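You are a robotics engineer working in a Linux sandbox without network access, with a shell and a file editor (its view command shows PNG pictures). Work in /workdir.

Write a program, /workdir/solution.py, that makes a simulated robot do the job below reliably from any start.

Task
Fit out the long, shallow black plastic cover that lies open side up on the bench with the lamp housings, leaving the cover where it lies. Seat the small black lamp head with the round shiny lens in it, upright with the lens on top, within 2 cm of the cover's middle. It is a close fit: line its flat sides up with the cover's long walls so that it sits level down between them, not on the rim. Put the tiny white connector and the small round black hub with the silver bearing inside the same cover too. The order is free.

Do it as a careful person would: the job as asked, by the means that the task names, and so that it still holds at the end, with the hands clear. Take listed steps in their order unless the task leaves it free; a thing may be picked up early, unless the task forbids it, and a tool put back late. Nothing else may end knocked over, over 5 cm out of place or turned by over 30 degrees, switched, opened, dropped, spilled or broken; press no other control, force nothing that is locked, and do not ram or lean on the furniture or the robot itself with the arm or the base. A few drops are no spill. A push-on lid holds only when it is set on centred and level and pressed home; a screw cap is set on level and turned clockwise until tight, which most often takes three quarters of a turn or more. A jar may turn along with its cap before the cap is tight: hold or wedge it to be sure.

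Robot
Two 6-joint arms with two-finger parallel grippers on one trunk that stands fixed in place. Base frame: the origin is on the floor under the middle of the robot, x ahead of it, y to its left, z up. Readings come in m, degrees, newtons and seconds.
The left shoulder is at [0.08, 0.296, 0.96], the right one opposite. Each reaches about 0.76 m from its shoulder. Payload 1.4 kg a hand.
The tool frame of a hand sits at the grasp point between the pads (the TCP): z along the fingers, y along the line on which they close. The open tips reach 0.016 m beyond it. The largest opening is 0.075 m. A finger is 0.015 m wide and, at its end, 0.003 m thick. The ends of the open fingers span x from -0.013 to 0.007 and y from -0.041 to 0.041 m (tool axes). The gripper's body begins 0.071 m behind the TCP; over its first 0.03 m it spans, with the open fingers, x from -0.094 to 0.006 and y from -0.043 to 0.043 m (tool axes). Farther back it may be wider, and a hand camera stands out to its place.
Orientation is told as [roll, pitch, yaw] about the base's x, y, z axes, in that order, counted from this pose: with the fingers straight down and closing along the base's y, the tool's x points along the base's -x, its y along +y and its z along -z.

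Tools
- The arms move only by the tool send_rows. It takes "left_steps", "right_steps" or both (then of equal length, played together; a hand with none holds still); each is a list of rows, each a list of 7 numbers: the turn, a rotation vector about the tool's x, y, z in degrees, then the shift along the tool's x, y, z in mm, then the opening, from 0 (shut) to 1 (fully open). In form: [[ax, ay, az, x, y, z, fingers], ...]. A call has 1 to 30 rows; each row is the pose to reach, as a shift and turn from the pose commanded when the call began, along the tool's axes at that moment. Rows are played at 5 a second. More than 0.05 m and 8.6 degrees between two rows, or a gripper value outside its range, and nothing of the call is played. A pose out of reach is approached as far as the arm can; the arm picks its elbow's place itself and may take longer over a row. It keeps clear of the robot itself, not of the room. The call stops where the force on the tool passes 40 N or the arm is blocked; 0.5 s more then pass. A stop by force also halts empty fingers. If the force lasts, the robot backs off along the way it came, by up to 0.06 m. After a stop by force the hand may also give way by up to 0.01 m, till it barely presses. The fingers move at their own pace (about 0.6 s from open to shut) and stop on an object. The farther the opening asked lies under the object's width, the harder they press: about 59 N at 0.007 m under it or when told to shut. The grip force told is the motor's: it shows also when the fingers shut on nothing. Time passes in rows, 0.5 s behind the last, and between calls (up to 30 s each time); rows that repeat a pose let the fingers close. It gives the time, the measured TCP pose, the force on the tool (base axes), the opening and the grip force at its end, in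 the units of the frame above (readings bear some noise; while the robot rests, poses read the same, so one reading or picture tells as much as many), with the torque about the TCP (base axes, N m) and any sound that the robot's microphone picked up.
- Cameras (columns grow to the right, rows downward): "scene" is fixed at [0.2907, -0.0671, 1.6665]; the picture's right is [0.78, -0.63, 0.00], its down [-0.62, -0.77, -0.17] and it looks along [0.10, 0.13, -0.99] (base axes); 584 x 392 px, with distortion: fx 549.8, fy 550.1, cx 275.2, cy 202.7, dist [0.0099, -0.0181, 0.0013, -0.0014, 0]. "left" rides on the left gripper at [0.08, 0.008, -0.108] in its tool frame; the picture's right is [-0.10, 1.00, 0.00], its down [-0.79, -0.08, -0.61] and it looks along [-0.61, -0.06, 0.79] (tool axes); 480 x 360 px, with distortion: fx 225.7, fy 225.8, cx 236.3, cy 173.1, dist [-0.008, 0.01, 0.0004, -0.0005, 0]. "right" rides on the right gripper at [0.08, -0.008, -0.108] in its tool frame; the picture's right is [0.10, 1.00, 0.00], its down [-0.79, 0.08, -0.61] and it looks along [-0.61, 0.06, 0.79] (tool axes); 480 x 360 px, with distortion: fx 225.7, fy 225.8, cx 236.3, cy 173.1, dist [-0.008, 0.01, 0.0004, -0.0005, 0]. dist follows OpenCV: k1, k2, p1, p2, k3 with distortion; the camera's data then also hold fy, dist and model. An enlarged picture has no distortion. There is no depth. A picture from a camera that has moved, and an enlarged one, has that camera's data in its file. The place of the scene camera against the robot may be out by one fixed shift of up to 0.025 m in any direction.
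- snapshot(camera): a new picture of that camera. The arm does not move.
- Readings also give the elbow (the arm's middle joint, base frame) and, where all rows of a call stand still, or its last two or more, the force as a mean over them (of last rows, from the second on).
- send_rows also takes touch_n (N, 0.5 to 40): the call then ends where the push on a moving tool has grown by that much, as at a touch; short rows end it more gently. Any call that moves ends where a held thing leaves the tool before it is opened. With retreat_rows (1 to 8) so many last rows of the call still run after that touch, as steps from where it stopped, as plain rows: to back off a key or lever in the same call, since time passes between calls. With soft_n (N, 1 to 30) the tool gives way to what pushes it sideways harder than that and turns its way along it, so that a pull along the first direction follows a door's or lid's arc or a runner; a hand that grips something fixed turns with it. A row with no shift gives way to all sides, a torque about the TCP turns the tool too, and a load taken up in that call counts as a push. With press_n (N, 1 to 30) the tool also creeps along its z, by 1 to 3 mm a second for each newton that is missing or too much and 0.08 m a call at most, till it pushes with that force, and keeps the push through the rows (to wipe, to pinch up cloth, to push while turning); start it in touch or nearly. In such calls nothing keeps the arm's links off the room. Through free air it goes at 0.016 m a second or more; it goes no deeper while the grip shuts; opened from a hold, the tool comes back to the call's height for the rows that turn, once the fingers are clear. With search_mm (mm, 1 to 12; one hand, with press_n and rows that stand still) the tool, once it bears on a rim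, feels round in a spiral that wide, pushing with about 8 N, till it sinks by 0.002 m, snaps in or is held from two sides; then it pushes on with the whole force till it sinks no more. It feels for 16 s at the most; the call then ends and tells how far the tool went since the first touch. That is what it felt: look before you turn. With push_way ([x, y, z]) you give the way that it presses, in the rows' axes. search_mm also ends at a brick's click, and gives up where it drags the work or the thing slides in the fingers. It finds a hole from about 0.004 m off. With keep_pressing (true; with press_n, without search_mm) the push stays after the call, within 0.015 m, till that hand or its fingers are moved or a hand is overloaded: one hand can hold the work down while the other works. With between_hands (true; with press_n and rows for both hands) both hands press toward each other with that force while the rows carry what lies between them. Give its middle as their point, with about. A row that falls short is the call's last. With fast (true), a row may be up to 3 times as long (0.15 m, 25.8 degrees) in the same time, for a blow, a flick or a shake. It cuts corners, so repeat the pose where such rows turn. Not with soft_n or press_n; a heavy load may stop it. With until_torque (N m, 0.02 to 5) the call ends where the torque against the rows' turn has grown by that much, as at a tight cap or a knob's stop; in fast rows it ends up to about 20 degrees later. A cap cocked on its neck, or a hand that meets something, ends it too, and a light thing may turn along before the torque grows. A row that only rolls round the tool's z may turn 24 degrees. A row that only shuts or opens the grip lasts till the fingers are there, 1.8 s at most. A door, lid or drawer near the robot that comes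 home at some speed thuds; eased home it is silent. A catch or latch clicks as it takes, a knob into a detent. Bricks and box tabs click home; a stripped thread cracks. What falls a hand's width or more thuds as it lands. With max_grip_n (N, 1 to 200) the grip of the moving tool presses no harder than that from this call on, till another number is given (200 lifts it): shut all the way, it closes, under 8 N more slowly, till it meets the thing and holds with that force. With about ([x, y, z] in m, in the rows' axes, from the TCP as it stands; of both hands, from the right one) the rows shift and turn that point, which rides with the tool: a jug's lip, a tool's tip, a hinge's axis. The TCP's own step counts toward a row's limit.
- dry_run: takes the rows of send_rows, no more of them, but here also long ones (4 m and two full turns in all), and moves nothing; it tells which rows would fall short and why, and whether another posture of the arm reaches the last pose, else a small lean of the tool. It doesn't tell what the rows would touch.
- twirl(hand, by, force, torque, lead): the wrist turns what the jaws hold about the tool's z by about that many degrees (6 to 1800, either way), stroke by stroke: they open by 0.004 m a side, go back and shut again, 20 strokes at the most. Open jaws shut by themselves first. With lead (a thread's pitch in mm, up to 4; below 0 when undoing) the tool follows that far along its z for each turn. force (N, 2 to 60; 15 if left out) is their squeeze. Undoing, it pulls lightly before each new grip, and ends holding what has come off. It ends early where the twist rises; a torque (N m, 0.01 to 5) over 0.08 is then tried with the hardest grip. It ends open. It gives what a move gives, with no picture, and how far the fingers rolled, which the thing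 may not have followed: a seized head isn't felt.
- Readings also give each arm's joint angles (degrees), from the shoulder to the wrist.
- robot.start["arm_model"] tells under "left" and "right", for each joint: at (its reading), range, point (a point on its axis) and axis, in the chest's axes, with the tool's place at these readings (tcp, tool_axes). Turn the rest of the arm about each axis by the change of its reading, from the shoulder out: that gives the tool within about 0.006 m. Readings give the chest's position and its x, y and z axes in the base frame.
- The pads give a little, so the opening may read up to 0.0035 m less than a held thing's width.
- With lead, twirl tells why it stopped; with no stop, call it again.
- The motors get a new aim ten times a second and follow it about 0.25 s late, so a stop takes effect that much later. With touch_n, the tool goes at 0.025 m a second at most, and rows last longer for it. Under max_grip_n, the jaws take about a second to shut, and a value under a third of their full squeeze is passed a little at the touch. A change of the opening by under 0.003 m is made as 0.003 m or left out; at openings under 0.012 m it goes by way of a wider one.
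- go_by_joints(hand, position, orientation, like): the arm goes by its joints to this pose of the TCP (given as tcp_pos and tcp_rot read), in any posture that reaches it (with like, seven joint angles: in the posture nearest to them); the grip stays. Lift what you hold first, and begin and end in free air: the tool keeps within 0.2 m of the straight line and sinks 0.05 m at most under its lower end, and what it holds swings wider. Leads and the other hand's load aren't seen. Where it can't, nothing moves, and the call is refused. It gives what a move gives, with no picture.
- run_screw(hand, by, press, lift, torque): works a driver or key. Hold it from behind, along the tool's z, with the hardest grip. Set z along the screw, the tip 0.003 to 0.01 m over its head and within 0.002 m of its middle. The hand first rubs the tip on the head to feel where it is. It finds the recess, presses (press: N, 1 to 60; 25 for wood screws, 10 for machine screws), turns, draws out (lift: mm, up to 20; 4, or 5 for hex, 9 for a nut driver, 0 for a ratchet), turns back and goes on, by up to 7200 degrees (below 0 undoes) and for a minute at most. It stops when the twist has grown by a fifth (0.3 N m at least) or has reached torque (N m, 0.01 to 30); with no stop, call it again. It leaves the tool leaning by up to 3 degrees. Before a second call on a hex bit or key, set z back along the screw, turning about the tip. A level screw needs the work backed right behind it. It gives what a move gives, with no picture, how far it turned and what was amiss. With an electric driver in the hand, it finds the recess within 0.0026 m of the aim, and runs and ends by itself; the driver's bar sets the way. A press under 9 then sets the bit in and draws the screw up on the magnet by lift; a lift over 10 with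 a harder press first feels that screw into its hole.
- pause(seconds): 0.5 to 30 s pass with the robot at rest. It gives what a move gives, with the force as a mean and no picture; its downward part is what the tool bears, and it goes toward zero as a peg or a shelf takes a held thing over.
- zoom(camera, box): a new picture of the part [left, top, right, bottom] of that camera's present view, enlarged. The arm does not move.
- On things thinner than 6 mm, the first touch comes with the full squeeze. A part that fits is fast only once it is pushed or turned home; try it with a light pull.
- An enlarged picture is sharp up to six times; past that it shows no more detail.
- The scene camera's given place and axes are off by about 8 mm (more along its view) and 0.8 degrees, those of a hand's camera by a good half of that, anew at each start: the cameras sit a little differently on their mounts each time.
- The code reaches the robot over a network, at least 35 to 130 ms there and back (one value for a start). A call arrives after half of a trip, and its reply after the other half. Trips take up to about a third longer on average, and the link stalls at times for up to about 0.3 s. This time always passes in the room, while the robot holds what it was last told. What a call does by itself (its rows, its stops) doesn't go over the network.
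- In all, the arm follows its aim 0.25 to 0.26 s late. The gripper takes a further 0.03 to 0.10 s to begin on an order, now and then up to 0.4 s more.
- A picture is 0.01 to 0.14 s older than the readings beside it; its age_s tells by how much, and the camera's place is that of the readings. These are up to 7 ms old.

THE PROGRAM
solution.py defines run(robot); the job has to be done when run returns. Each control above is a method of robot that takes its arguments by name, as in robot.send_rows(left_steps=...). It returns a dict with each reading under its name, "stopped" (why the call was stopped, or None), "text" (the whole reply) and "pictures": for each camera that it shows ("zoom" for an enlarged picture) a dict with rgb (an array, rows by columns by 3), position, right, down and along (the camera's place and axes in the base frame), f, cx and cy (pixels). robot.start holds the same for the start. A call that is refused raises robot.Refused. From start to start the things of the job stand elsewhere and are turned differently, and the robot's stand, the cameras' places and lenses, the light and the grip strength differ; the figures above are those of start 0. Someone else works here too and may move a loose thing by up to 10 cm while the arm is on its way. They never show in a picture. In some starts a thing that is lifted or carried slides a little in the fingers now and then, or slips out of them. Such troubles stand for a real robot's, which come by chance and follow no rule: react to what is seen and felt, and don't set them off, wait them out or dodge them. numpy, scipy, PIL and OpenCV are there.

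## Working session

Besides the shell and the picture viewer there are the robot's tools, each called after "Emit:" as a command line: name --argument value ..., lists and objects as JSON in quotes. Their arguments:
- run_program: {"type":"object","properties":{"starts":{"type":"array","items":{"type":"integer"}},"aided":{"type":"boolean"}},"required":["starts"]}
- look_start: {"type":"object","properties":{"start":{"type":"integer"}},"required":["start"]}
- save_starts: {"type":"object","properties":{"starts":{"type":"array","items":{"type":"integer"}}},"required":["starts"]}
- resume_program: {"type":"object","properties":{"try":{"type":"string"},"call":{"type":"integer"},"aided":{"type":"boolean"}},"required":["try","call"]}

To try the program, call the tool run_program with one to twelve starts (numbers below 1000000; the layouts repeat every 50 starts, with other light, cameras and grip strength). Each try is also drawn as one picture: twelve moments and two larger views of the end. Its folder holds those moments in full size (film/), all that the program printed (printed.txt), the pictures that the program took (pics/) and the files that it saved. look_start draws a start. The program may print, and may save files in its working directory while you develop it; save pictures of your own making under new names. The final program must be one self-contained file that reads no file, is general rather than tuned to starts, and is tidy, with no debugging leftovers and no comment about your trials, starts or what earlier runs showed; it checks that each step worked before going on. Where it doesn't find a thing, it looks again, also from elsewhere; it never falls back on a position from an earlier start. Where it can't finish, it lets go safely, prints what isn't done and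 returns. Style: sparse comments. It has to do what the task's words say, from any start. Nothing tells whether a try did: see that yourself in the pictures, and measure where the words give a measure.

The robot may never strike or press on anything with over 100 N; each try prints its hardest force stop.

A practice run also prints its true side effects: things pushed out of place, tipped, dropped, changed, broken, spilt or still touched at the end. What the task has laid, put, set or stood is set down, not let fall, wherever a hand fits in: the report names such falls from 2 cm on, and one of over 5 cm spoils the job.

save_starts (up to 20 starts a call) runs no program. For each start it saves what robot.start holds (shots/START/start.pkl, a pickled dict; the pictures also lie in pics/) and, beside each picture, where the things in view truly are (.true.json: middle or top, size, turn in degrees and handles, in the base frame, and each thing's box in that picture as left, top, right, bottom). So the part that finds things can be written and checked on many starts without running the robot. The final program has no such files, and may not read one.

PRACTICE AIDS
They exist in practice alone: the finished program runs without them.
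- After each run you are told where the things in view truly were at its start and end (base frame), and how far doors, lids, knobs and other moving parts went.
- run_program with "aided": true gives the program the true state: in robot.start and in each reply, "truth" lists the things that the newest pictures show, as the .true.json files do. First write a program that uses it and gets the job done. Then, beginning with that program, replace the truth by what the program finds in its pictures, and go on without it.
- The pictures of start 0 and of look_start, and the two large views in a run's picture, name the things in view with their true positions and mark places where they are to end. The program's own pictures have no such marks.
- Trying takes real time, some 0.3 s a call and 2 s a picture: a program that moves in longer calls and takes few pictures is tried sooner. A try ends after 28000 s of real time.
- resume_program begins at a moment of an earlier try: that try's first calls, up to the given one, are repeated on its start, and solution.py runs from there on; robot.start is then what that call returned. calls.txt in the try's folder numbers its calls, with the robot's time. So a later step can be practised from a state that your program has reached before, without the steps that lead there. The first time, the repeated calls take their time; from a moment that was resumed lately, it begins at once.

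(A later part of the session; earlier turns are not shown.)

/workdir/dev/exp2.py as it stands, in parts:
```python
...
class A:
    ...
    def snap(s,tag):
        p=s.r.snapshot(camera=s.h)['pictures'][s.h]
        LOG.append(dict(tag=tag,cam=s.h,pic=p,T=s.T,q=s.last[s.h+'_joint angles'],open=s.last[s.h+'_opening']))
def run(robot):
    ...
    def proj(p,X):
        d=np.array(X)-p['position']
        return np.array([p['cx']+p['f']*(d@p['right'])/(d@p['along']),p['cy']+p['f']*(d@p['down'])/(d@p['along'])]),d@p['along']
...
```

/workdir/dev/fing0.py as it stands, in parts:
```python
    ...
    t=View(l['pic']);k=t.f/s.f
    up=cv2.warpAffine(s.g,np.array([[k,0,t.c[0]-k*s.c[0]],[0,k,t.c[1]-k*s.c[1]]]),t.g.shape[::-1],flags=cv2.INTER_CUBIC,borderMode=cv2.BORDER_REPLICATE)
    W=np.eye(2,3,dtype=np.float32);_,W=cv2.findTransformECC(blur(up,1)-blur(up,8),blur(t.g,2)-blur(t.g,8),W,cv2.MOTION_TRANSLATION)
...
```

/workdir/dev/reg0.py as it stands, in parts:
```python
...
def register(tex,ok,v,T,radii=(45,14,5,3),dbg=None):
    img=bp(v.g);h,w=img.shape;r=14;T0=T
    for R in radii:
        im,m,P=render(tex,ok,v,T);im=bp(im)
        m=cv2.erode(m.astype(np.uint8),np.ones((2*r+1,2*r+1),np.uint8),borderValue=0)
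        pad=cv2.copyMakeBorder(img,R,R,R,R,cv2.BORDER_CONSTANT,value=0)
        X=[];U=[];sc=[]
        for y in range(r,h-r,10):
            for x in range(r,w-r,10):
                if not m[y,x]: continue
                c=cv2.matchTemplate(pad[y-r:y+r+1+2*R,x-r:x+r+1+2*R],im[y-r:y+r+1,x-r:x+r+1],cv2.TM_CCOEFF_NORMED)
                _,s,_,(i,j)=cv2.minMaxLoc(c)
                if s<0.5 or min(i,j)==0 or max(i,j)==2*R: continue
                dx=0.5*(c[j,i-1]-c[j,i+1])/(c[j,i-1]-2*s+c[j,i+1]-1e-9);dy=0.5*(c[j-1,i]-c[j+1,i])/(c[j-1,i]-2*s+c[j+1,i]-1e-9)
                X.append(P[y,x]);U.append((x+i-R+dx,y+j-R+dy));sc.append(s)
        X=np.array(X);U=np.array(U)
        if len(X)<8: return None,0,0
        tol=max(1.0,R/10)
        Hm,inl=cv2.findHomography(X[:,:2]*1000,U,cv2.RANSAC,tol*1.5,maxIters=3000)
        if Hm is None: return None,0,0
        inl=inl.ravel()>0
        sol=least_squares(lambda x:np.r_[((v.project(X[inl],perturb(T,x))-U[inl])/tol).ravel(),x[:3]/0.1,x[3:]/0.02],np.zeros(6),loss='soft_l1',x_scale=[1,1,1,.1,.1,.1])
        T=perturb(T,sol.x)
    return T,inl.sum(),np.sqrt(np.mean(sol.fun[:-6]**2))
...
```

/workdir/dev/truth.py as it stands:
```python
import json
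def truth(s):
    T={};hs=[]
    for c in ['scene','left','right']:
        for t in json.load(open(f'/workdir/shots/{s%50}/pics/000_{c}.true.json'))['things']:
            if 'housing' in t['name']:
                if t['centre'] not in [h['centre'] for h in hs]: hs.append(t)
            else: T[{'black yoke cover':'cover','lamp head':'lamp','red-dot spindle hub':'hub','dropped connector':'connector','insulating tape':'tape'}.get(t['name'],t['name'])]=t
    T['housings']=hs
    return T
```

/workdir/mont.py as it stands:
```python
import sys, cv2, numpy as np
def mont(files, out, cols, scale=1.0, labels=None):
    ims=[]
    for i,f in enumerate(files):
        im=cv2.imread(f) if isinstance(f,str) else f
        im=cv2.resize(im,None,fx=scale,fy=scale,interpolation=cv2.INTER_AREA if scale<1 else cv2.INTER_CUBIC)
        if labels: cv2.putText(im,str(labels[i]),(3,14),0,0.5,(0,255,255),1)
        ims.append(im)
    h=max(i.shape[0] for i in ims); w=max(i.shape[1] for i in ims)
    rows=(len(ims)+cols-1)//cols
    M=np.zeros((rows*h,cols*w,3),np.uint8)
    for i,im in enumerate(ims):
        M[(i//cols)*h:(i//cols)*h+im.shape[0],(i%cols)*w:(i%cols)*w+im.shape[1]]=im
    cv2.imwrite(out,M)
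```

View /workdir/v/m1.png

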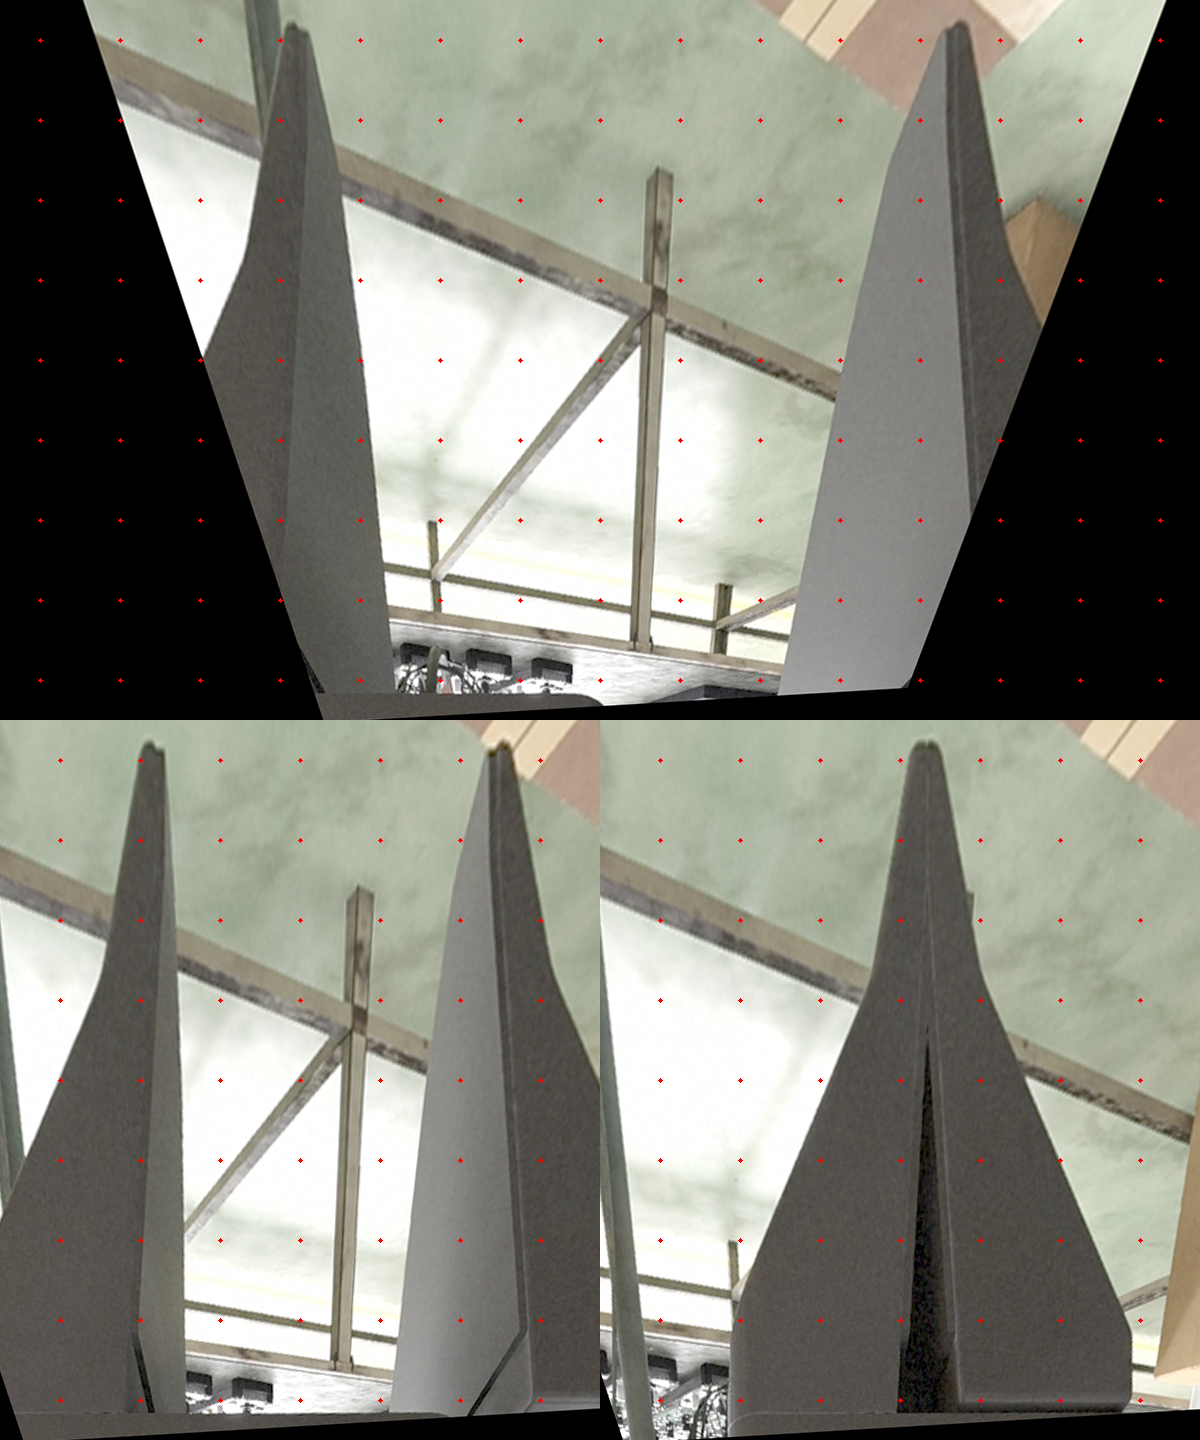

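```bash
mkdir -p /workdir/src; cd /workdir/src; cat > a_geometry.py <<'E'
"""Seats the lamp head in the open cover and puts the hub and the connector in beside it.

The scene camera maps the bench and finds the parts. A hand camera finds its own true
pose in that map from the bench's speckle, and steers the hand by what it sees.
"""
from collections import namedtuple

import cv2
import numpy as np
from scipy.spatial import ConvexHull
from scipy.spatial.transform import Rotation

MM = 0.001
DEG = np.pi / 180
BENCH = 0.75
RIM = 22 * MM
FLOOR = 3 * MM
FULL_OPENING = 75 * MM
SIDE = {"left": 1, "right": -1}


class Setback(Exception):
    """A step did not go as planned: look again and plan anew."""


# ---------------------------------------------------------------- geometry

def pose(rotation=None, position=(0, 0, 0)):
    T = np.eye(4)
    if rotation is not None:
        T[:3, :3] = rotation
    T[:3, 3] = position
    return T


def turn(vector):
    return Rotation.from_rotvec(vector).as_matrix()


def turn_between(A, B):
    """Rotation vector from pose A to pose B, in base axes."""
    return Rotation.from_matrix(B[:3, :3] @ A[:3, :3].T).as_rotvec()


def inverse(T):
    return pose(T[:3, :3].T, -T[:3, :3].T @ T[:3, 3])


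def apply(T, points):
    return np.asarray(points) @ T[:3, :3].T + T[:3, 3]


def shifted(T, shift):
    return pose(T[:3, :3], T[:3, 3] + shift)


def raised(T, height):
    return shifted(T, (0, 0, height))


def nudged(T, twists):
    """T turned about its own origin and shifted by each twist (turn, shift), in base axes."""
    twists = np.asarray(twists)
    out = np.tile(np.eye(4), twists.shape[:-1] + (1, 1))
    out[..., :3, :3] = turn(twists[..., :3]) @ T[:3, :3]
    out[..., :3, 3] = T[:3, 3] + twists[..., 3:]
    return out


def between(A, B, share):
    return nudged(A, share * np.r_[turn_between(A, B), B[:3, 3] - A[:3, 3]])


def upright(x, y, yaw, z=BENCH):
    return pose(turn([0, 0, yaw]), (x, y, z))


def yaw_of(T):
    return np.arctan2(T[1, 0] - T[0, 1], T[0, 0] + T[1, 1])


def tilt_of(T):
    return np.arccos(np.clip(T[2, 2], -1, 1))


def wrapped(angle, period=2 * np.pi):
    return (angle + period / 2) % period - period / 2


def distance(A, B):
    return np.linalg.norm(A[:3, 3] - B[:3, 3])


def skew(v):
    return np.cross(np.eye(3), v)


def spread(tilt=0.0, yaw=0.0, across=0.0, height=0.0):
    """Covariance of a twist, from standard deviations in degrees and mm."""
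    return np.diag(np.square([tilt * DEG, tilt * DEG, yaw * DEG, across * MM, across * MM, height * MM]))


def recentred(cov, arm):
    """The same uncertainty told about a point that lies `arm` away."""
    A = np.eye(6)
    A[3:, :3] = -skew(arm)
    return A @ cov @ A.T


FINGERS_DOWN = np.diag([-1.0, 1.0, -1.0])


def tool_pose(position, heading, lean, roll=0.0):
    """The fingers point down, leaning by `lean` toward `heading`, and close across that."""
    return pose(Rotation.from_euler("xyz", [roll, -lean, heading]).as_matrix() @ FINGERS_DOWN, position)


def angles_of(T):
    return Rotation.from_matrix(T[:3, :3] @ FINGERS_DOWN).as_euler("xyz")


# ---------------------------------------------------------------- arm kinematics

SHOULDER_OFFSET, UPPER_ARM, FOREARM, WRIST = 0.02, 0.264, 0.2522, 0.074
TCP_FROM_WRIST = np.array([0.044, 0.0, 0.1663])


def arm_base(hand):
    return np.array([0.06, 0.3 * SIDE[hand], 0.96])


def joints_for(hand, T):
    """Azimuth, shoulder, elbow, wrist pitch, swing and roll for a tool pose, and the arm's span."""
    wrist = T[:3, 3] - T[:3, :3] @ TCP_FROM_WRIST - arm_base(hand)
    azimuth = np.arctan2(wrist[1], wrist[0])
    local = turn([0, 0, -azimuth]) @ T[:3, :3] @ FINGERS_DOWN
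    pitch, swing, roll = Rotation.from_matrix(local).as_euler("YXZ")
    out = np.hypot(wrist[0], wrist[1]) - SHOULDER_OFFSET + WRIST * np.sin(pitch)
    up = wrist[2] + WRIST * np.cos(pitch)
    span = np.hypot(out, up)
    at_shoulder = np.arccos(np.clip((UPPER_ARM**2 + span**2 - FOREARM**2) / (2 * UPPER_ARM * span), -1, 1))
    at_elbow = np.arccos(np.clip((UPPER_ARM**2 + FOREARM**2 - span**2) / (2 * UPPER_ARM * FOREARM), -1, 1))
    shoulder, elbow = np.arctan2(up, out) + at_shoulder, np.pi - at_elbow
    return np.array([azimuth, shoulder, elbow, pitch + shoulder - elbow, swing, roll]), span


def pose_for(hand, joints):
    azimuth, shoulder, elbow, bend, swing, roll = joints
    pitch = bend - shoulder + elbow
    out = UPPER_ARM * np.cos(shoulder) + FOREARM * np.cos(shoulder - elbow) - WRIST * np.sin(pitch)
    up = UPPER_ARM * np.sin(shoulder) + FOREARM * np.sin(shoulder - elbow) - WRIST * np.cos(pitch)
    about = turn([0, 0, azimuth])
    R = about @ Rotation.from_euler("YXZ", [pitch, swing, roll]).as_matrix() @ FINGERS_DOWN
    return pose(R, arm_base(hand) + about @ [out + SHOULDER_OFFSET, 0, up] + R @ TCP_FROM_WRIST)


def strain(hand, T):
    """0 for an easy posture, 1 at the edge of what the arm does well, more beyond it."""
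    (_, _, elbow, bend, swing, roll), span = joints_for(hand, T)
    return max(0.0, (span - 0.46) / 0.04, (elbow / DEG - 135) / 18, (bend / DEG + 4) / 12,
               (abs(swing) / DEG - 35) / 30, (abs(roll) / DEG - 60) / 48)


E
cat > b_shapes.py <<'E'
# ---------------------------------------------------------------- shapes (in mm)

def circle(radius, x=0.0, n=16):
    a = np.arange(n) * 2 * np.pi / n
    return np.c_[x + radius * np.cos(a), radius * np.sin(a)]


def oblong(half_x, half_y, corner=0.0, n=2, x=0.0):
    """A rectangle whose corners are cut (n = 2) or rounded (n > 2)."""
    quarters = enumerate([(1, 1), (-1, 1), (-1, -1), (1, -1)])
    return np.array([(x + sx * (half_x - corner) + corner * np.cos(a), sy * (half_y - corner) + corner * np.sin(a))
                     for k, (sx, sy) in quarters for a in (k + np.linspace(0, 1, n)) * np.pi / 2])


def at_height(outline, z):
    return np.c_[outline, np.full(len(outline), z)]


def loop(outline, z, sign=0):
    """Edges round an outline; the sign is 1 where the inside is lighter, -1 where it is darker."""
    points = at_height(outline, z)
    return [(a, b, sign) for a, b in zip(points, np.roll(points, -1, 0))]


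def uprights(outline, low, high):
    return [(a, b, 0) for a, b in zip(at_height(outline, low), at_height(outline, high))]


def prism(outline, low, high):
    return np.r_[at_height(outline, low), at_height(outline, high)]


class Shape:
    """Edges to match in a picture, and convex solids that hide what lies behind them."""

    def __init__(self, edges, solids, piece=14):
        cut = []
        for a, b, sign in edges:
            if np.linalg.norm(b - a) > 0.5:
                points = np.linspace(a, b, max(1, round(np.linalg.norm(b - a) / piece)) + 1) * MM
                cut += [((p, q), sign) for p, q in zip(points, points[1:])]
        self.edges = np.array([edge for edge, _ in cut])
        self.signs = np.array([sign for _, sign in cut])
        self.solids = [points * MM for points in solids]
        self.faces = [np.unique(ConvexHull(points).equations.round(6), axis=0) for points in self.solids]

    def hides(self, T, points, eye):
        points, eye = apply(inverse(T), points), apply(inverse(T), eye)
        rays = (eye - points) / np.linalg.norm(eye - points, axis=1, keepdims=True)
        hidden = np.zeros(len(points), bool)
        for faces in self.faces:
            rate = rays @ faces[:, :3].T + 1e-12
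            meet = -(points @ faces[:, :3].T + faces[:, 3] + 0.2 * MM) / rate
            hidden |= np.where(rate < 0, meet, 0).max(1) < np.where(rate > 0, meet, np.inf).min(1)
        return hidden


def cover_shape():
    outer, inner = oblong(100, 35, 21, 4), oblong(97, 32, 18, 4)
    ring, post, rib = circle(20, 60), circle(4.8, -70, 8), oblong(50, 1, x=-15)
    edges = (loop(outer, 21.3) + loop(inner, 21.3) + loop(ring, 17, 1) + loop(circle(16, 60), 17, -1)
             + loop(post, 18, 1) + loop(rib, 13, 1))
    walls = [prism(np.array([outer[k], outer[k - 1], inner[k - 1], inner[k]]), 0, 21.3) for k in range(len(outer))]
    return Shape(edges, walls + [prism(ring, 0, 17), prism(post, 0, 18)])


def lamp_shape():
    body, bezel = oblong(27.8, 27.8, 4.8), circle(25, n=20)
    edges = (loop(body, 4) + loop(body, 45) + uprights(body, 4, 45) + loop(bezel, 56)
             + loop(circle(20.6, n=20), 51.5, 1))
    return Shape(edges, [np.r_[prism(body, 0, 45), at_height(oblong(24, 24, 4), 51)]])


def hub_shape():
    flange, body, bearing = circle(20), circle(15.3), circle(11)
    edges = loop(flange, 0, -1) + loop(flange, 7.7) + loop(body, 22) + loop(bearing, 28.7, 1) * 3
    return Shape(edges, [prism(flange, 0, 7.7), prism(body, 0, 22), prism(bearing, 0, 28.7)])


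def connector_shape():
    return Shape([], [prism(oblong(8.5, 6), 0, 6)])


def hand_shape(opening):
    edges, solids = [], []
    for side in (-1, 1):
        def point(thickness, z, x=6.0):
            return np.array([x, side * (opening / MM / 2 + thickness), z])
        outline = [point(0.3, -14), point(0, 15.5), point(1.8, 15.5), point(6.2, -10.8), point(23.2, -52.8)]
        edges += [(a, b, 0) for a, b in zip(outline, outline[1:])] + [(outline[1], outline[2], 0)] * 3
        solids.append(np.array(outline + [point(0, -53), point(0, 15.5, -3), point(0, -53, -75), point(23, -53, -75)]))
    return Shape(edges, solids + [prism(oblong(50, opening / MM / 2 + 30, x=-44), -100, -53)], piece=9)


SHAPES = {"cover": cover_shape(), "lamp": lamp_shape(), "hub": hub_shape(), "connector": connector_shape()}


E
cat > c_vision.py <<'E'
# ---------------------------------------------------------------- pictures

def blurred(image, sigma):
    return cv2.GaussianBlur(image, (0, 0), sigma)


def disc(radius):
    return cv2.getStructuringElement(cv2.MORPH_ELLIPSE, (2 * int(radius) + 1,) * 2)


class View:
    """A picture without distortion, and the pose of the camera that took it."""

    def __init__(self, rgb, f, centre, T):
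        self.rgb, self.f, self.centre, self.T = rgb.astype(np.float32), f, np.asarray(centre), T
        self.size = rgb.shape[1::-1]
        self.light = np.log(self.rgb.mean(2) + 8)
        self.doubt = spread()
        self.slopes = {}

    @classmethod
    def of(cls, picture):
        axes = Rotation.from_matrix(np.c_[picture["right"], picture["down"], picture["along"]]).as_matrix()
        rgb, f, cx, cy = picture["rgb"], picture["f"], picture["cx"] - 0.5, picture["cy"] - 0.5
        if "dist" in picture:
            lens, ideal = (np.array([[f, 0, cx], [0, fy, cy], [0, 0, 1]]) for fy in (picture.get("fy", f), f))
            maps = cv2.initUndistortRectifyMap(lens, np.array(picture["dist"], float), None, ideal,
                                               rgb.shape[1::-1], cv2.CV_32FC1)
            rgb = cv2.remap(rgb, *maps, cv2.INTER_CUBIC, borderMode=cv2.BORDER_REPLICATE)
        return cls(rgb, f, (cx, cy), pose(axes, picture["position"]))

    @property
    def eye(self):
        return self.T[:3, 3]

    def project(self, points):
        local = apply(inverse(self.T), points)
        return local[..., :2] / np.maximum(local[..., 2:], 0.01) * self.f + self.centre

    def shows(self, points, margin=2):
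        pixels = self.project(points)
        return np.all((pixels > margin) & (pixels < np.subtract(self.size, 1 + margin)), axis=-1)

    def rays(self, pixels):
        return np.insert((pixels - self.centre) / self.f, 2, 1, axis=-1) @ self.T[:3, :3].T

    def on_level(self, pixels, z):
        rays = self.rays(pixels)
        return self.eye + rays * (z - self.eye[2]) / np.minimum(rays[..., 2:], -1e-3)

    def homography(self, z):
        """From (x, y) on the level plane at height z to pixels."""
        back = inverse(self.T)[:3]
        lens = np.array([[self.f, 0, self.centre[0]], [0, self.f, self.centre[1]], [0, 0, 1]])
        return lens @ np.c_[back[:, 0], back[:, 1], back[:, 2] * z + back[:, 3]]

    def slope(self, sigma):
        sigma = 0.7 * 1.5 ** int(np.clip(round(np.log(sigma / 0.7) / np.log(1.5)), 0, 6))
        if sigma not in self.slopes:
            soft = blurred(self.light, sigma)
            self.slopes[sigma] = cv2.merge([cv2.Sobel(soft, -1, *order, scale=sigma / 8) for order in ((1, 0), (0, 1))])
        return self.slopes[sigma]

    def silhouette(self, shape, T):
        mask = np.zeros(self.size[::-1], np.uint8)
        for solid in shape.solids:
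            cv2.fillConvexPoly(mask, cv2.convexHull(self.project(apply(T, solid)).round().astype(np.int32)), 1)
        return mask


def snapshot(robot, camera):
    return View.of(robot.snapshot(camera=camera)["pictures"][camera])


def zoom(robot, camera, box):
    return View.of(robot.zoom(camera=camera, box=[int(v) for v in box])["pictures"]["zoom"])


def stitched(whole, tiles, times):
    """One sharp picture from enlarged parts, each brought to the exposure of the whole."""
    size, f, centre = (whole.size[0] * times, whole.size[1] * times), whole.f * times, (whole.centre + 0.5) * times - 0.5

    def placed(view, image):
        k = f / view.f
        return cv2.warpAffine(image, np.c_[k * np.eye(2), centre - k * view.centre], size)

    coarse = cv2.resize(whole.rgb, size)
    total, weight = coarse * 1e-3, np.full(size[::-1], 1e-3, np.float32)
    for tile in tiles:
        inset = cv2.distanceTransform(np.pad(np.ones(np.subtract(tile.size[::-1], 4), np.uint8), 2), cv2.DIST_L2, 3)
        part, share = placed(tile, tile.rgb), placed(tile, inset)
        usable = (share > 2) & (part.max(2) < 200) & (coarse.max(2) < 200)
        gain = coarse[usable].sum() / part[usable].sum() if usable.sum() > 100 else 1.0
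        part = np.where(part > 245, np.maximum(part * gain, coarse), part * gain)
        total += part * share[..., None]
        weight += share
    return View(total / weight[..., None], f, centre, whole.T)


def mosaic(robot, camera, times):
    whole = snapshot(robot, camera)
    size = np.array(whole.size)
    part = size * 1.07 / times
    corners = [(size - part) * (i, j) / (times - 1) for j in range(times) for i in range(times)]
    return stitched(whole, [zoom(robot, camera, [*corner, *(corner + part)]) for corner in corners], times)


class Raster:
    """A top-down grid over the space in front of the robot."""

    def __init__(self, cell):
        self.cell, self.origin = cell, np.array([0.1, -0.5])
        self.size = (round(0.85 / cell), round(1.2 / cell))
        self.to_metres = np.array([[cell, 0, self.origin[0]], [0, cell, self.origin[1]], [0, 0, 1]])

    def index(self, points):
        return (np.asarray(points)[..., :2] - self.origin) / self.cell

    def position(self, index):
        return self.origin + np.asarray(index) * self.cell

    def read(self, image, points):
        index = np.clip(self.index(points).round().astype(int), 0, np.subtract(self.size, 1))
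        return image[index[..., 1], index[..., 0]]

    def rectify(self, view, image, z, outside=None):
        border = {"borderMode": cv2.BORDER_REPLICATE} if outside is None else {"borderValue": outside}
        return cv2.warpPerspective(image, view.homography(z) @ self.to_metres, self.size,
                                   flags=cv2.INTER_LINEAR | cv2.WARP_INVERSE_MAP, **border)

    def smooth(self, view, image, z):
        pixels_per_cell = self.cell * view.f / (view.eye[2] - z)
        return self.rectify(view, blurred(image, max(0.5, 0.4 * pixels_per_cell)), z)

    def seen(self, view, z):
        cells = self.position(np.stack(np.meshgrid(*map(np.arange, self.size)), -1))
        return view.shows(np.insert(cells, 2, z, axis=-1))


FINE, COARSE = Raster(0.8 * MM), Raster(2 * MM)


# ---------------------------------------------------------------- matching shapes

def visible_edges(view, shape, T, others=()):
    middles = apply(T, shape.edges.mean(1))
    visible = view.shows(middles, 5)
    for other, where in [(shape, T), *others]:
        visible &= ~other.hides(where, middles, view.eye)
    return visible


def edge_scores(view, shape, visible, poses, blur):
    """For each pose, how clearly the picture shows the shape's edges there (0 to 1)."""
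    edges, signs = shape.edges[visible], shape.signs[visible]
    lengths = np.linalg.norm(edges[:, 1] - edges[:, 0], axis=1)
    points = edges.reshape(-1, 3) @ poses[:, :3, :3].transpose(0, 2, 1) + poses[:, None, :3, 3]
    ends = view.project(points).astype(np.float32).reshape(len(poses), -1, 2, 2)
    run = ends[:, :, 1] - ends[:, :, 0]
    samples = ends[:, :, :1] + run[:, :, None] * ((np.arange(5, dtype=np.float32) + 0.5) / 5)[:, None]
    slope = view.slope(blur * view.f / np.linalg.norm(poses[0, :3, 3] - view.eye))
    found = cv2.remap(slope, samples.reshape(len(poses), -1, 2), None, cv2.INTER_LINEAR).reshape(samples.shape).mean(2)
    across = (found[..., 0] * run[..., 1] - found[..., 1] * run[..., 0]) / (np.linalg.norm(run, axis=2) + 1e-6)
    contrast = np.where(signs == 0, np.abs(across), across * signs)
    return (contrast / (np.abs(contrast) + 0.04)) @ lengths / (lengths.sum() + 1e-9)


def search(score, T, cov, trust=150):
    """The likeliest pose near T, by sampling that narrows down from the covariance `cov`."""
    random = np.random.default_rng(0)
    values, axes = np.linalg.eigh(cov)
    basis = (axes * np.sqrt(np.abs(values)))[:, values > 1e-10]
    best, scatter = np.zeros(basis.shape[1]), np.eye(basis.shape[1]) * 1.3
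    for count, blur in [(1200, 2.0), (500, 2.0), (400, 1.3), (300, 1.3), (300, 0.9), (250, 0.9)] + [(200, 0.6)] * 4:
        trials = np.r_[[best], random.multivariate_normal(best, scatter, count)]
        scores = score(nudged(T, trials @ basis.T), blur * MM)
        order = np.argsort(0.5 * np.square(trials).sum(1) - trust * scores)
        best, elite = trials[order[0]], trials[order[:25]]
        scatter = (elite - best).T @ (elite - best) / len(elite) + 0.03 * scatter
    return nudged(T, basis @ best), scores[order[0]]


def fit(view, shape, T, cov, others=()):
    """The shape's pose in the view, and its score; 0 where too little of it shows."""
    visible = visible_edges(view, shape, T, others)
    if visible.sum() < 12:
        return T, 0.0
    return search(lambda poses, blur: edge_scores(view, shape, visible, poses, blur), T, cov)


def peaks(image, count, radius):
    image = image.copy()
    for _ in range(count):
        _, value, _, where = cv2.minMaxLoc(image)
        if value <= 0:
            return
        yield where
        cv2.circle(image, where, int(radius), 0, -1)


def bright_discs(view, z, radius, area, count=4):
    """Places where a light disc of that radius lies in a dark ring."""
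    r = np.hypot(*np.mgrid[-16:17, -16:17]) * COARSE.cell
    angle = np.arctan2(*np.mgrid[-16:17, -16:17])
    light = COARSE.smooth(view, view.light, z)

    def mean(mask):
        return cv2.filter2D(light, -1, mask.astype(np.float32) / mask.sum())

    sectors = [abs(wrapped(angle - k * np.pi / 2)) < np.pi / 4 for k in range(4)]
    steps = [mean(sector & (r < radius - MM) & (r > radius / 3)) - mean(sector & (abs(r - radius - 4 * MM) < 2 * MM))
             for sector in sectors]
    return [COARSE.position(p) for p in peaks((np.mean(steps, 0) + np.min(steps, 0)) * area, count, 10)]


def find_lamp(view, area):
    shape, found = SHAPES["lamp"], []
    for x, y in bright_discs(view, BENCH + 52 * MM, 20.6 * MM, area):
        for yaw in np.arange(3) * 30 * DEG:
            found.append(fit(view, shape, upright(x, y, yaw), spread(yaw=10, across=2)))
    return max(found, key=lambda item: item[1], default=(None, 0))


def find_hub(view, area, others):
    found = [fit(view, SHAPES["hub"], upright(x, y, 0), spread(across=2), others)
             for x, y in bright_discs(view, BENCH + 29 * MM, 11 * MM, area)]
    return max(found, key=lambda item: item[1], default=(None, 0))


def cover_candidates(view, area, count=6):
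    """Places where straight edges lie as the cover's four walls would."""
    light = COARSE.smooth(view, view.light, BENCH + RIM)
    slope_x, slope_y = (cv2.Sobel(light, -1, *order, scale=1 / 8) for order in ((1, 0), (0, 1)))
    grid = np.stack(np.mgrid[-9:10, -9:10][::-1], -1)
    yaws, lines = np.arange(48) * np.pi / 48, []
    for yaw in yaws:
        along, across = np.array([np.cos(yaw), np.sin(yaw)]), np.array([-np.sin(yaw), np.cos(yaw)])
        kernel = (np.exp(-np.square(grid @ across) / 0.6) * (abs(grid @ along) < 8)).astype(np.float32)
        edge = np.abs(cv2.filter2D(slope_x * float(across[0]) + slope_y * float(across[1]), -1, kernel / kernel.sum()))
        lines.append(cv2.dilate(edge / (edge + 0.04), disc(1)))
    dark = np.clip(1 - (cv2.blur(light, (21, 21)) - np.median(light[area])), 0, 1)
    best, best_yaw = np.zeros_like(light), np.zeros_like(light)
    for k, yaw in enumerate(yaws):
        def side(image, offsets):
            shifts = np.array(offsets) @ turn([0, 0, yaw])[:2, :2].T * MM / COARSE.cell
            return np.mean([np.roll(image, -shift.round().astype(int)[::-1], (0, 1)) for shift in shifts], 0)
        walls = [side(lines[k], [(x, y) for x in (-64, -32, 0, 32, 64)]) for y in (-33.5, 33.5)]
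        ends = [side(lines[(k + 24) % 48], [(x, 0)]) for x in (-98.5, 98.5)]
        score = walls[0] * walls[1] * (ends[0] + ends[1]) * side(dark, [(-60, 0), (0, 0), (60, 0)]) * area
        best_yaw[score > best] = yaw
        best = np.maximum(best, score)
    return [(*COARSE.position(p), best_yaw[p[1], p[0]]) for p in peaks(best, count, 6)]


def find_cover(view, area, others, depth_doubt=0.0):
    found = []
    for x, y, yaw in cover_candidates(view, area):
        ray = np.r_[0, 0, 0, np.array([x, y, BENCH]) - view.eye]
        cov = spread(yaw=1.5, across=2.5) + np.outer(ray, ray) * depth_doubt**2
        found += [fit(view, SHAPES["cover"], upright(x, y, yaw + flip), cov, others) for flip in (0, np.pi)]
    return max(found, key=lambda item: item[1], default=(None, 0))


E
cd ../dev; cat > lib.py <<'E'
import glob,sys,pickle,time
sys.path.append('/workdir')
exec(''.join(open(f).read() for f in sorted(glob.glob('/workdir/src/[a-y]_*.py'))),globals())
from truth import truth
from mont import mont
np.set_printoptions(suppress=True,precision=2,linewidth=160)
def scene_view(path):
    L=pickle.load(open(path,'rb'))
    return stitched(View.of(L[0]['pic']),[View.of(l['pic']) for l in L if l['tag']=='tile'],3)
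def show(v,items=(),gamma=0.6,sc=1):
    im=(255*(np.clip(v.rgb[:,:,::-1],0,255)/255.)**gamma).astype(np.uint8).copy()
    if sc!=1: im=cv2.resize(im,None,fx=sc,fy=sc,interpolation=cv2.INTER_CUBIC)
    for sh,T in items:
        if T is None or not len(sh.edges): continue
        for a,b in (v.project(apply(T,sh.edges[visible_edges(v,sh,T)]))+.5)*sc-.5:
            for t in (0,.5): cv2.circle(im,tuple(((a+(b-a)*t)*8).astype(int)),6,(0,0,255),-1,cv2.LINE_AA,3)
    return im
LOGS={0:'005',3:'005',5:'005',8:'006',11:'006'}
E
cat > t1.py <<'E'
from lib import *
for h in SIDE:
    T=tool_pose([.45,.05,.8],.5,.6,.05);q,L=joints_for(h,T);print(np.abs(pose_for(h,q)-T).max(),q/DEG)
print(joints_for('left',tool_pose([0.2643, 0.0706, 0.9972],0,0.3*DEG))[0]/DEG,[42.9, 14.5, 0.0, 84.2, 81.1, 90.3, 42.8])
ims=[]
for s,r in LOGS.items():
    t0=time.time();v=scene_view(f'../runs/{r}_start{s}/log.pkl');TR=truth(s)
    area=COARSE.seen(v,BENCH);t1=time.time()
    C,sc=find_cover(v,area,[],0.02);t2=time.time()
    v.T=raised(v.T,BENCH-C[2,3]);dz=BENCH-C[2,3];C=raised(C,dz)
    Lm,sl=find_lamp(v,area);H,sh=find_hub(v,area,[])
    print(s,'dz %.1f'%(dz*1000),'t %.1f %.1f %.1f'%(t1-t0,t2-t1,time.time()-t2))
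    for n,T,x in (('cover',C,sc),('lamp',Lm,sl),('hub',H,sh)):
        print('  ',n,'%.2f'%x,(T[:2,3]-TR[n]['centre'][:2])*1000,'%.1f'%(wrapped(yaw_of(T)-TR[n]['yaw']*DEG,np.pi/2 if n=='lamp' else 2*np.pi)/DEG))
    light=FINE.smooth(v,v.light,BENCH);band=blurred(light,1.3)-blurred(light,5)
    e=cv2.resize(np.abs(band),COARSE.size,interpolation=cv2.INTER_AREA)
    e=cv2.medianBlur(np.clip(e*4000,0,255).astype(np.uint8),13)
    rgb=COARSE.smooth(v,v.rgb,BENCH)+8;blue=blurred(np.log(rgb[...,2]/rgb[...,:2].mean(2)),1.5)
    ims.append(np.vstack([(255*(np.clip(rgb[:,:,::-1],0,255)/255)**.6).astype(np.uint8)[:500],cv2.applyColorMap(e,cv2.COLORMAP_JET)[:500],cv2.applyColorMap(np.clip(128+blue*400,0,255).astype(np.uint8),cv2.COLORMAP_JET)[:500]]))
mont(ims,'../v/m1.png',5,0.8)
E
python t1.py
```

```text
3.3306690738754696e-16 [-39.66  45.12  71.61 -37.61  32.85  65.91]
4.440892098500626e-16 [ 42.53  45.37  75.02 -63.81  -4.98 -11.47]
[-42.83  75.55  70.52   4.8    0.2   42.83] [42.9, 14.5, 0.0, 84.2, 81.1, 90.3, 42.8]
0 dz -2.0 t 6.2 9.6 5.9
   cover 0.75 [14.91 -8.81] -0.2
   lamp 0.66 [14.69 -9.9 ] -0.1
   hub 0.66 [ 12.61 -10.43] -139.0
3 dz 4.8 t 6.2 9.1 5.3
   cover 0.80 [4.55 1.11] 0.1
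   lamp 0.70 [ 4.62 -0.38] -0.3
   hub 0.57 [ 4.6  -1.79] -171.0
5 dz 10.9 t 5.6 10.1 6.1
   cover 0.81 [ -4.76 -14.3 ] -0.3
   lamp 0.67 [ -4.25 -11.4 ] -0.6
   hub 0.64 [ -3.85 -14.13] -155.0
8 dz 31.1 t 4.8 8.5 5.4
   cover 0.79 [2.79 7.49] -0.1
   lamp 0.60 [-1.64  6.61] -6.0
   hub 0.52 [1.33 7.24] -25.0
11 dz 24.6 t 5.0 7.2 5.4
   cover 0.77 [-0.47 -5.26] 0.3
   lamp 0.67 [-2.11 -6.98] -0.5
   hub 0.47 [ 0.23 -6.16] -37.0
```

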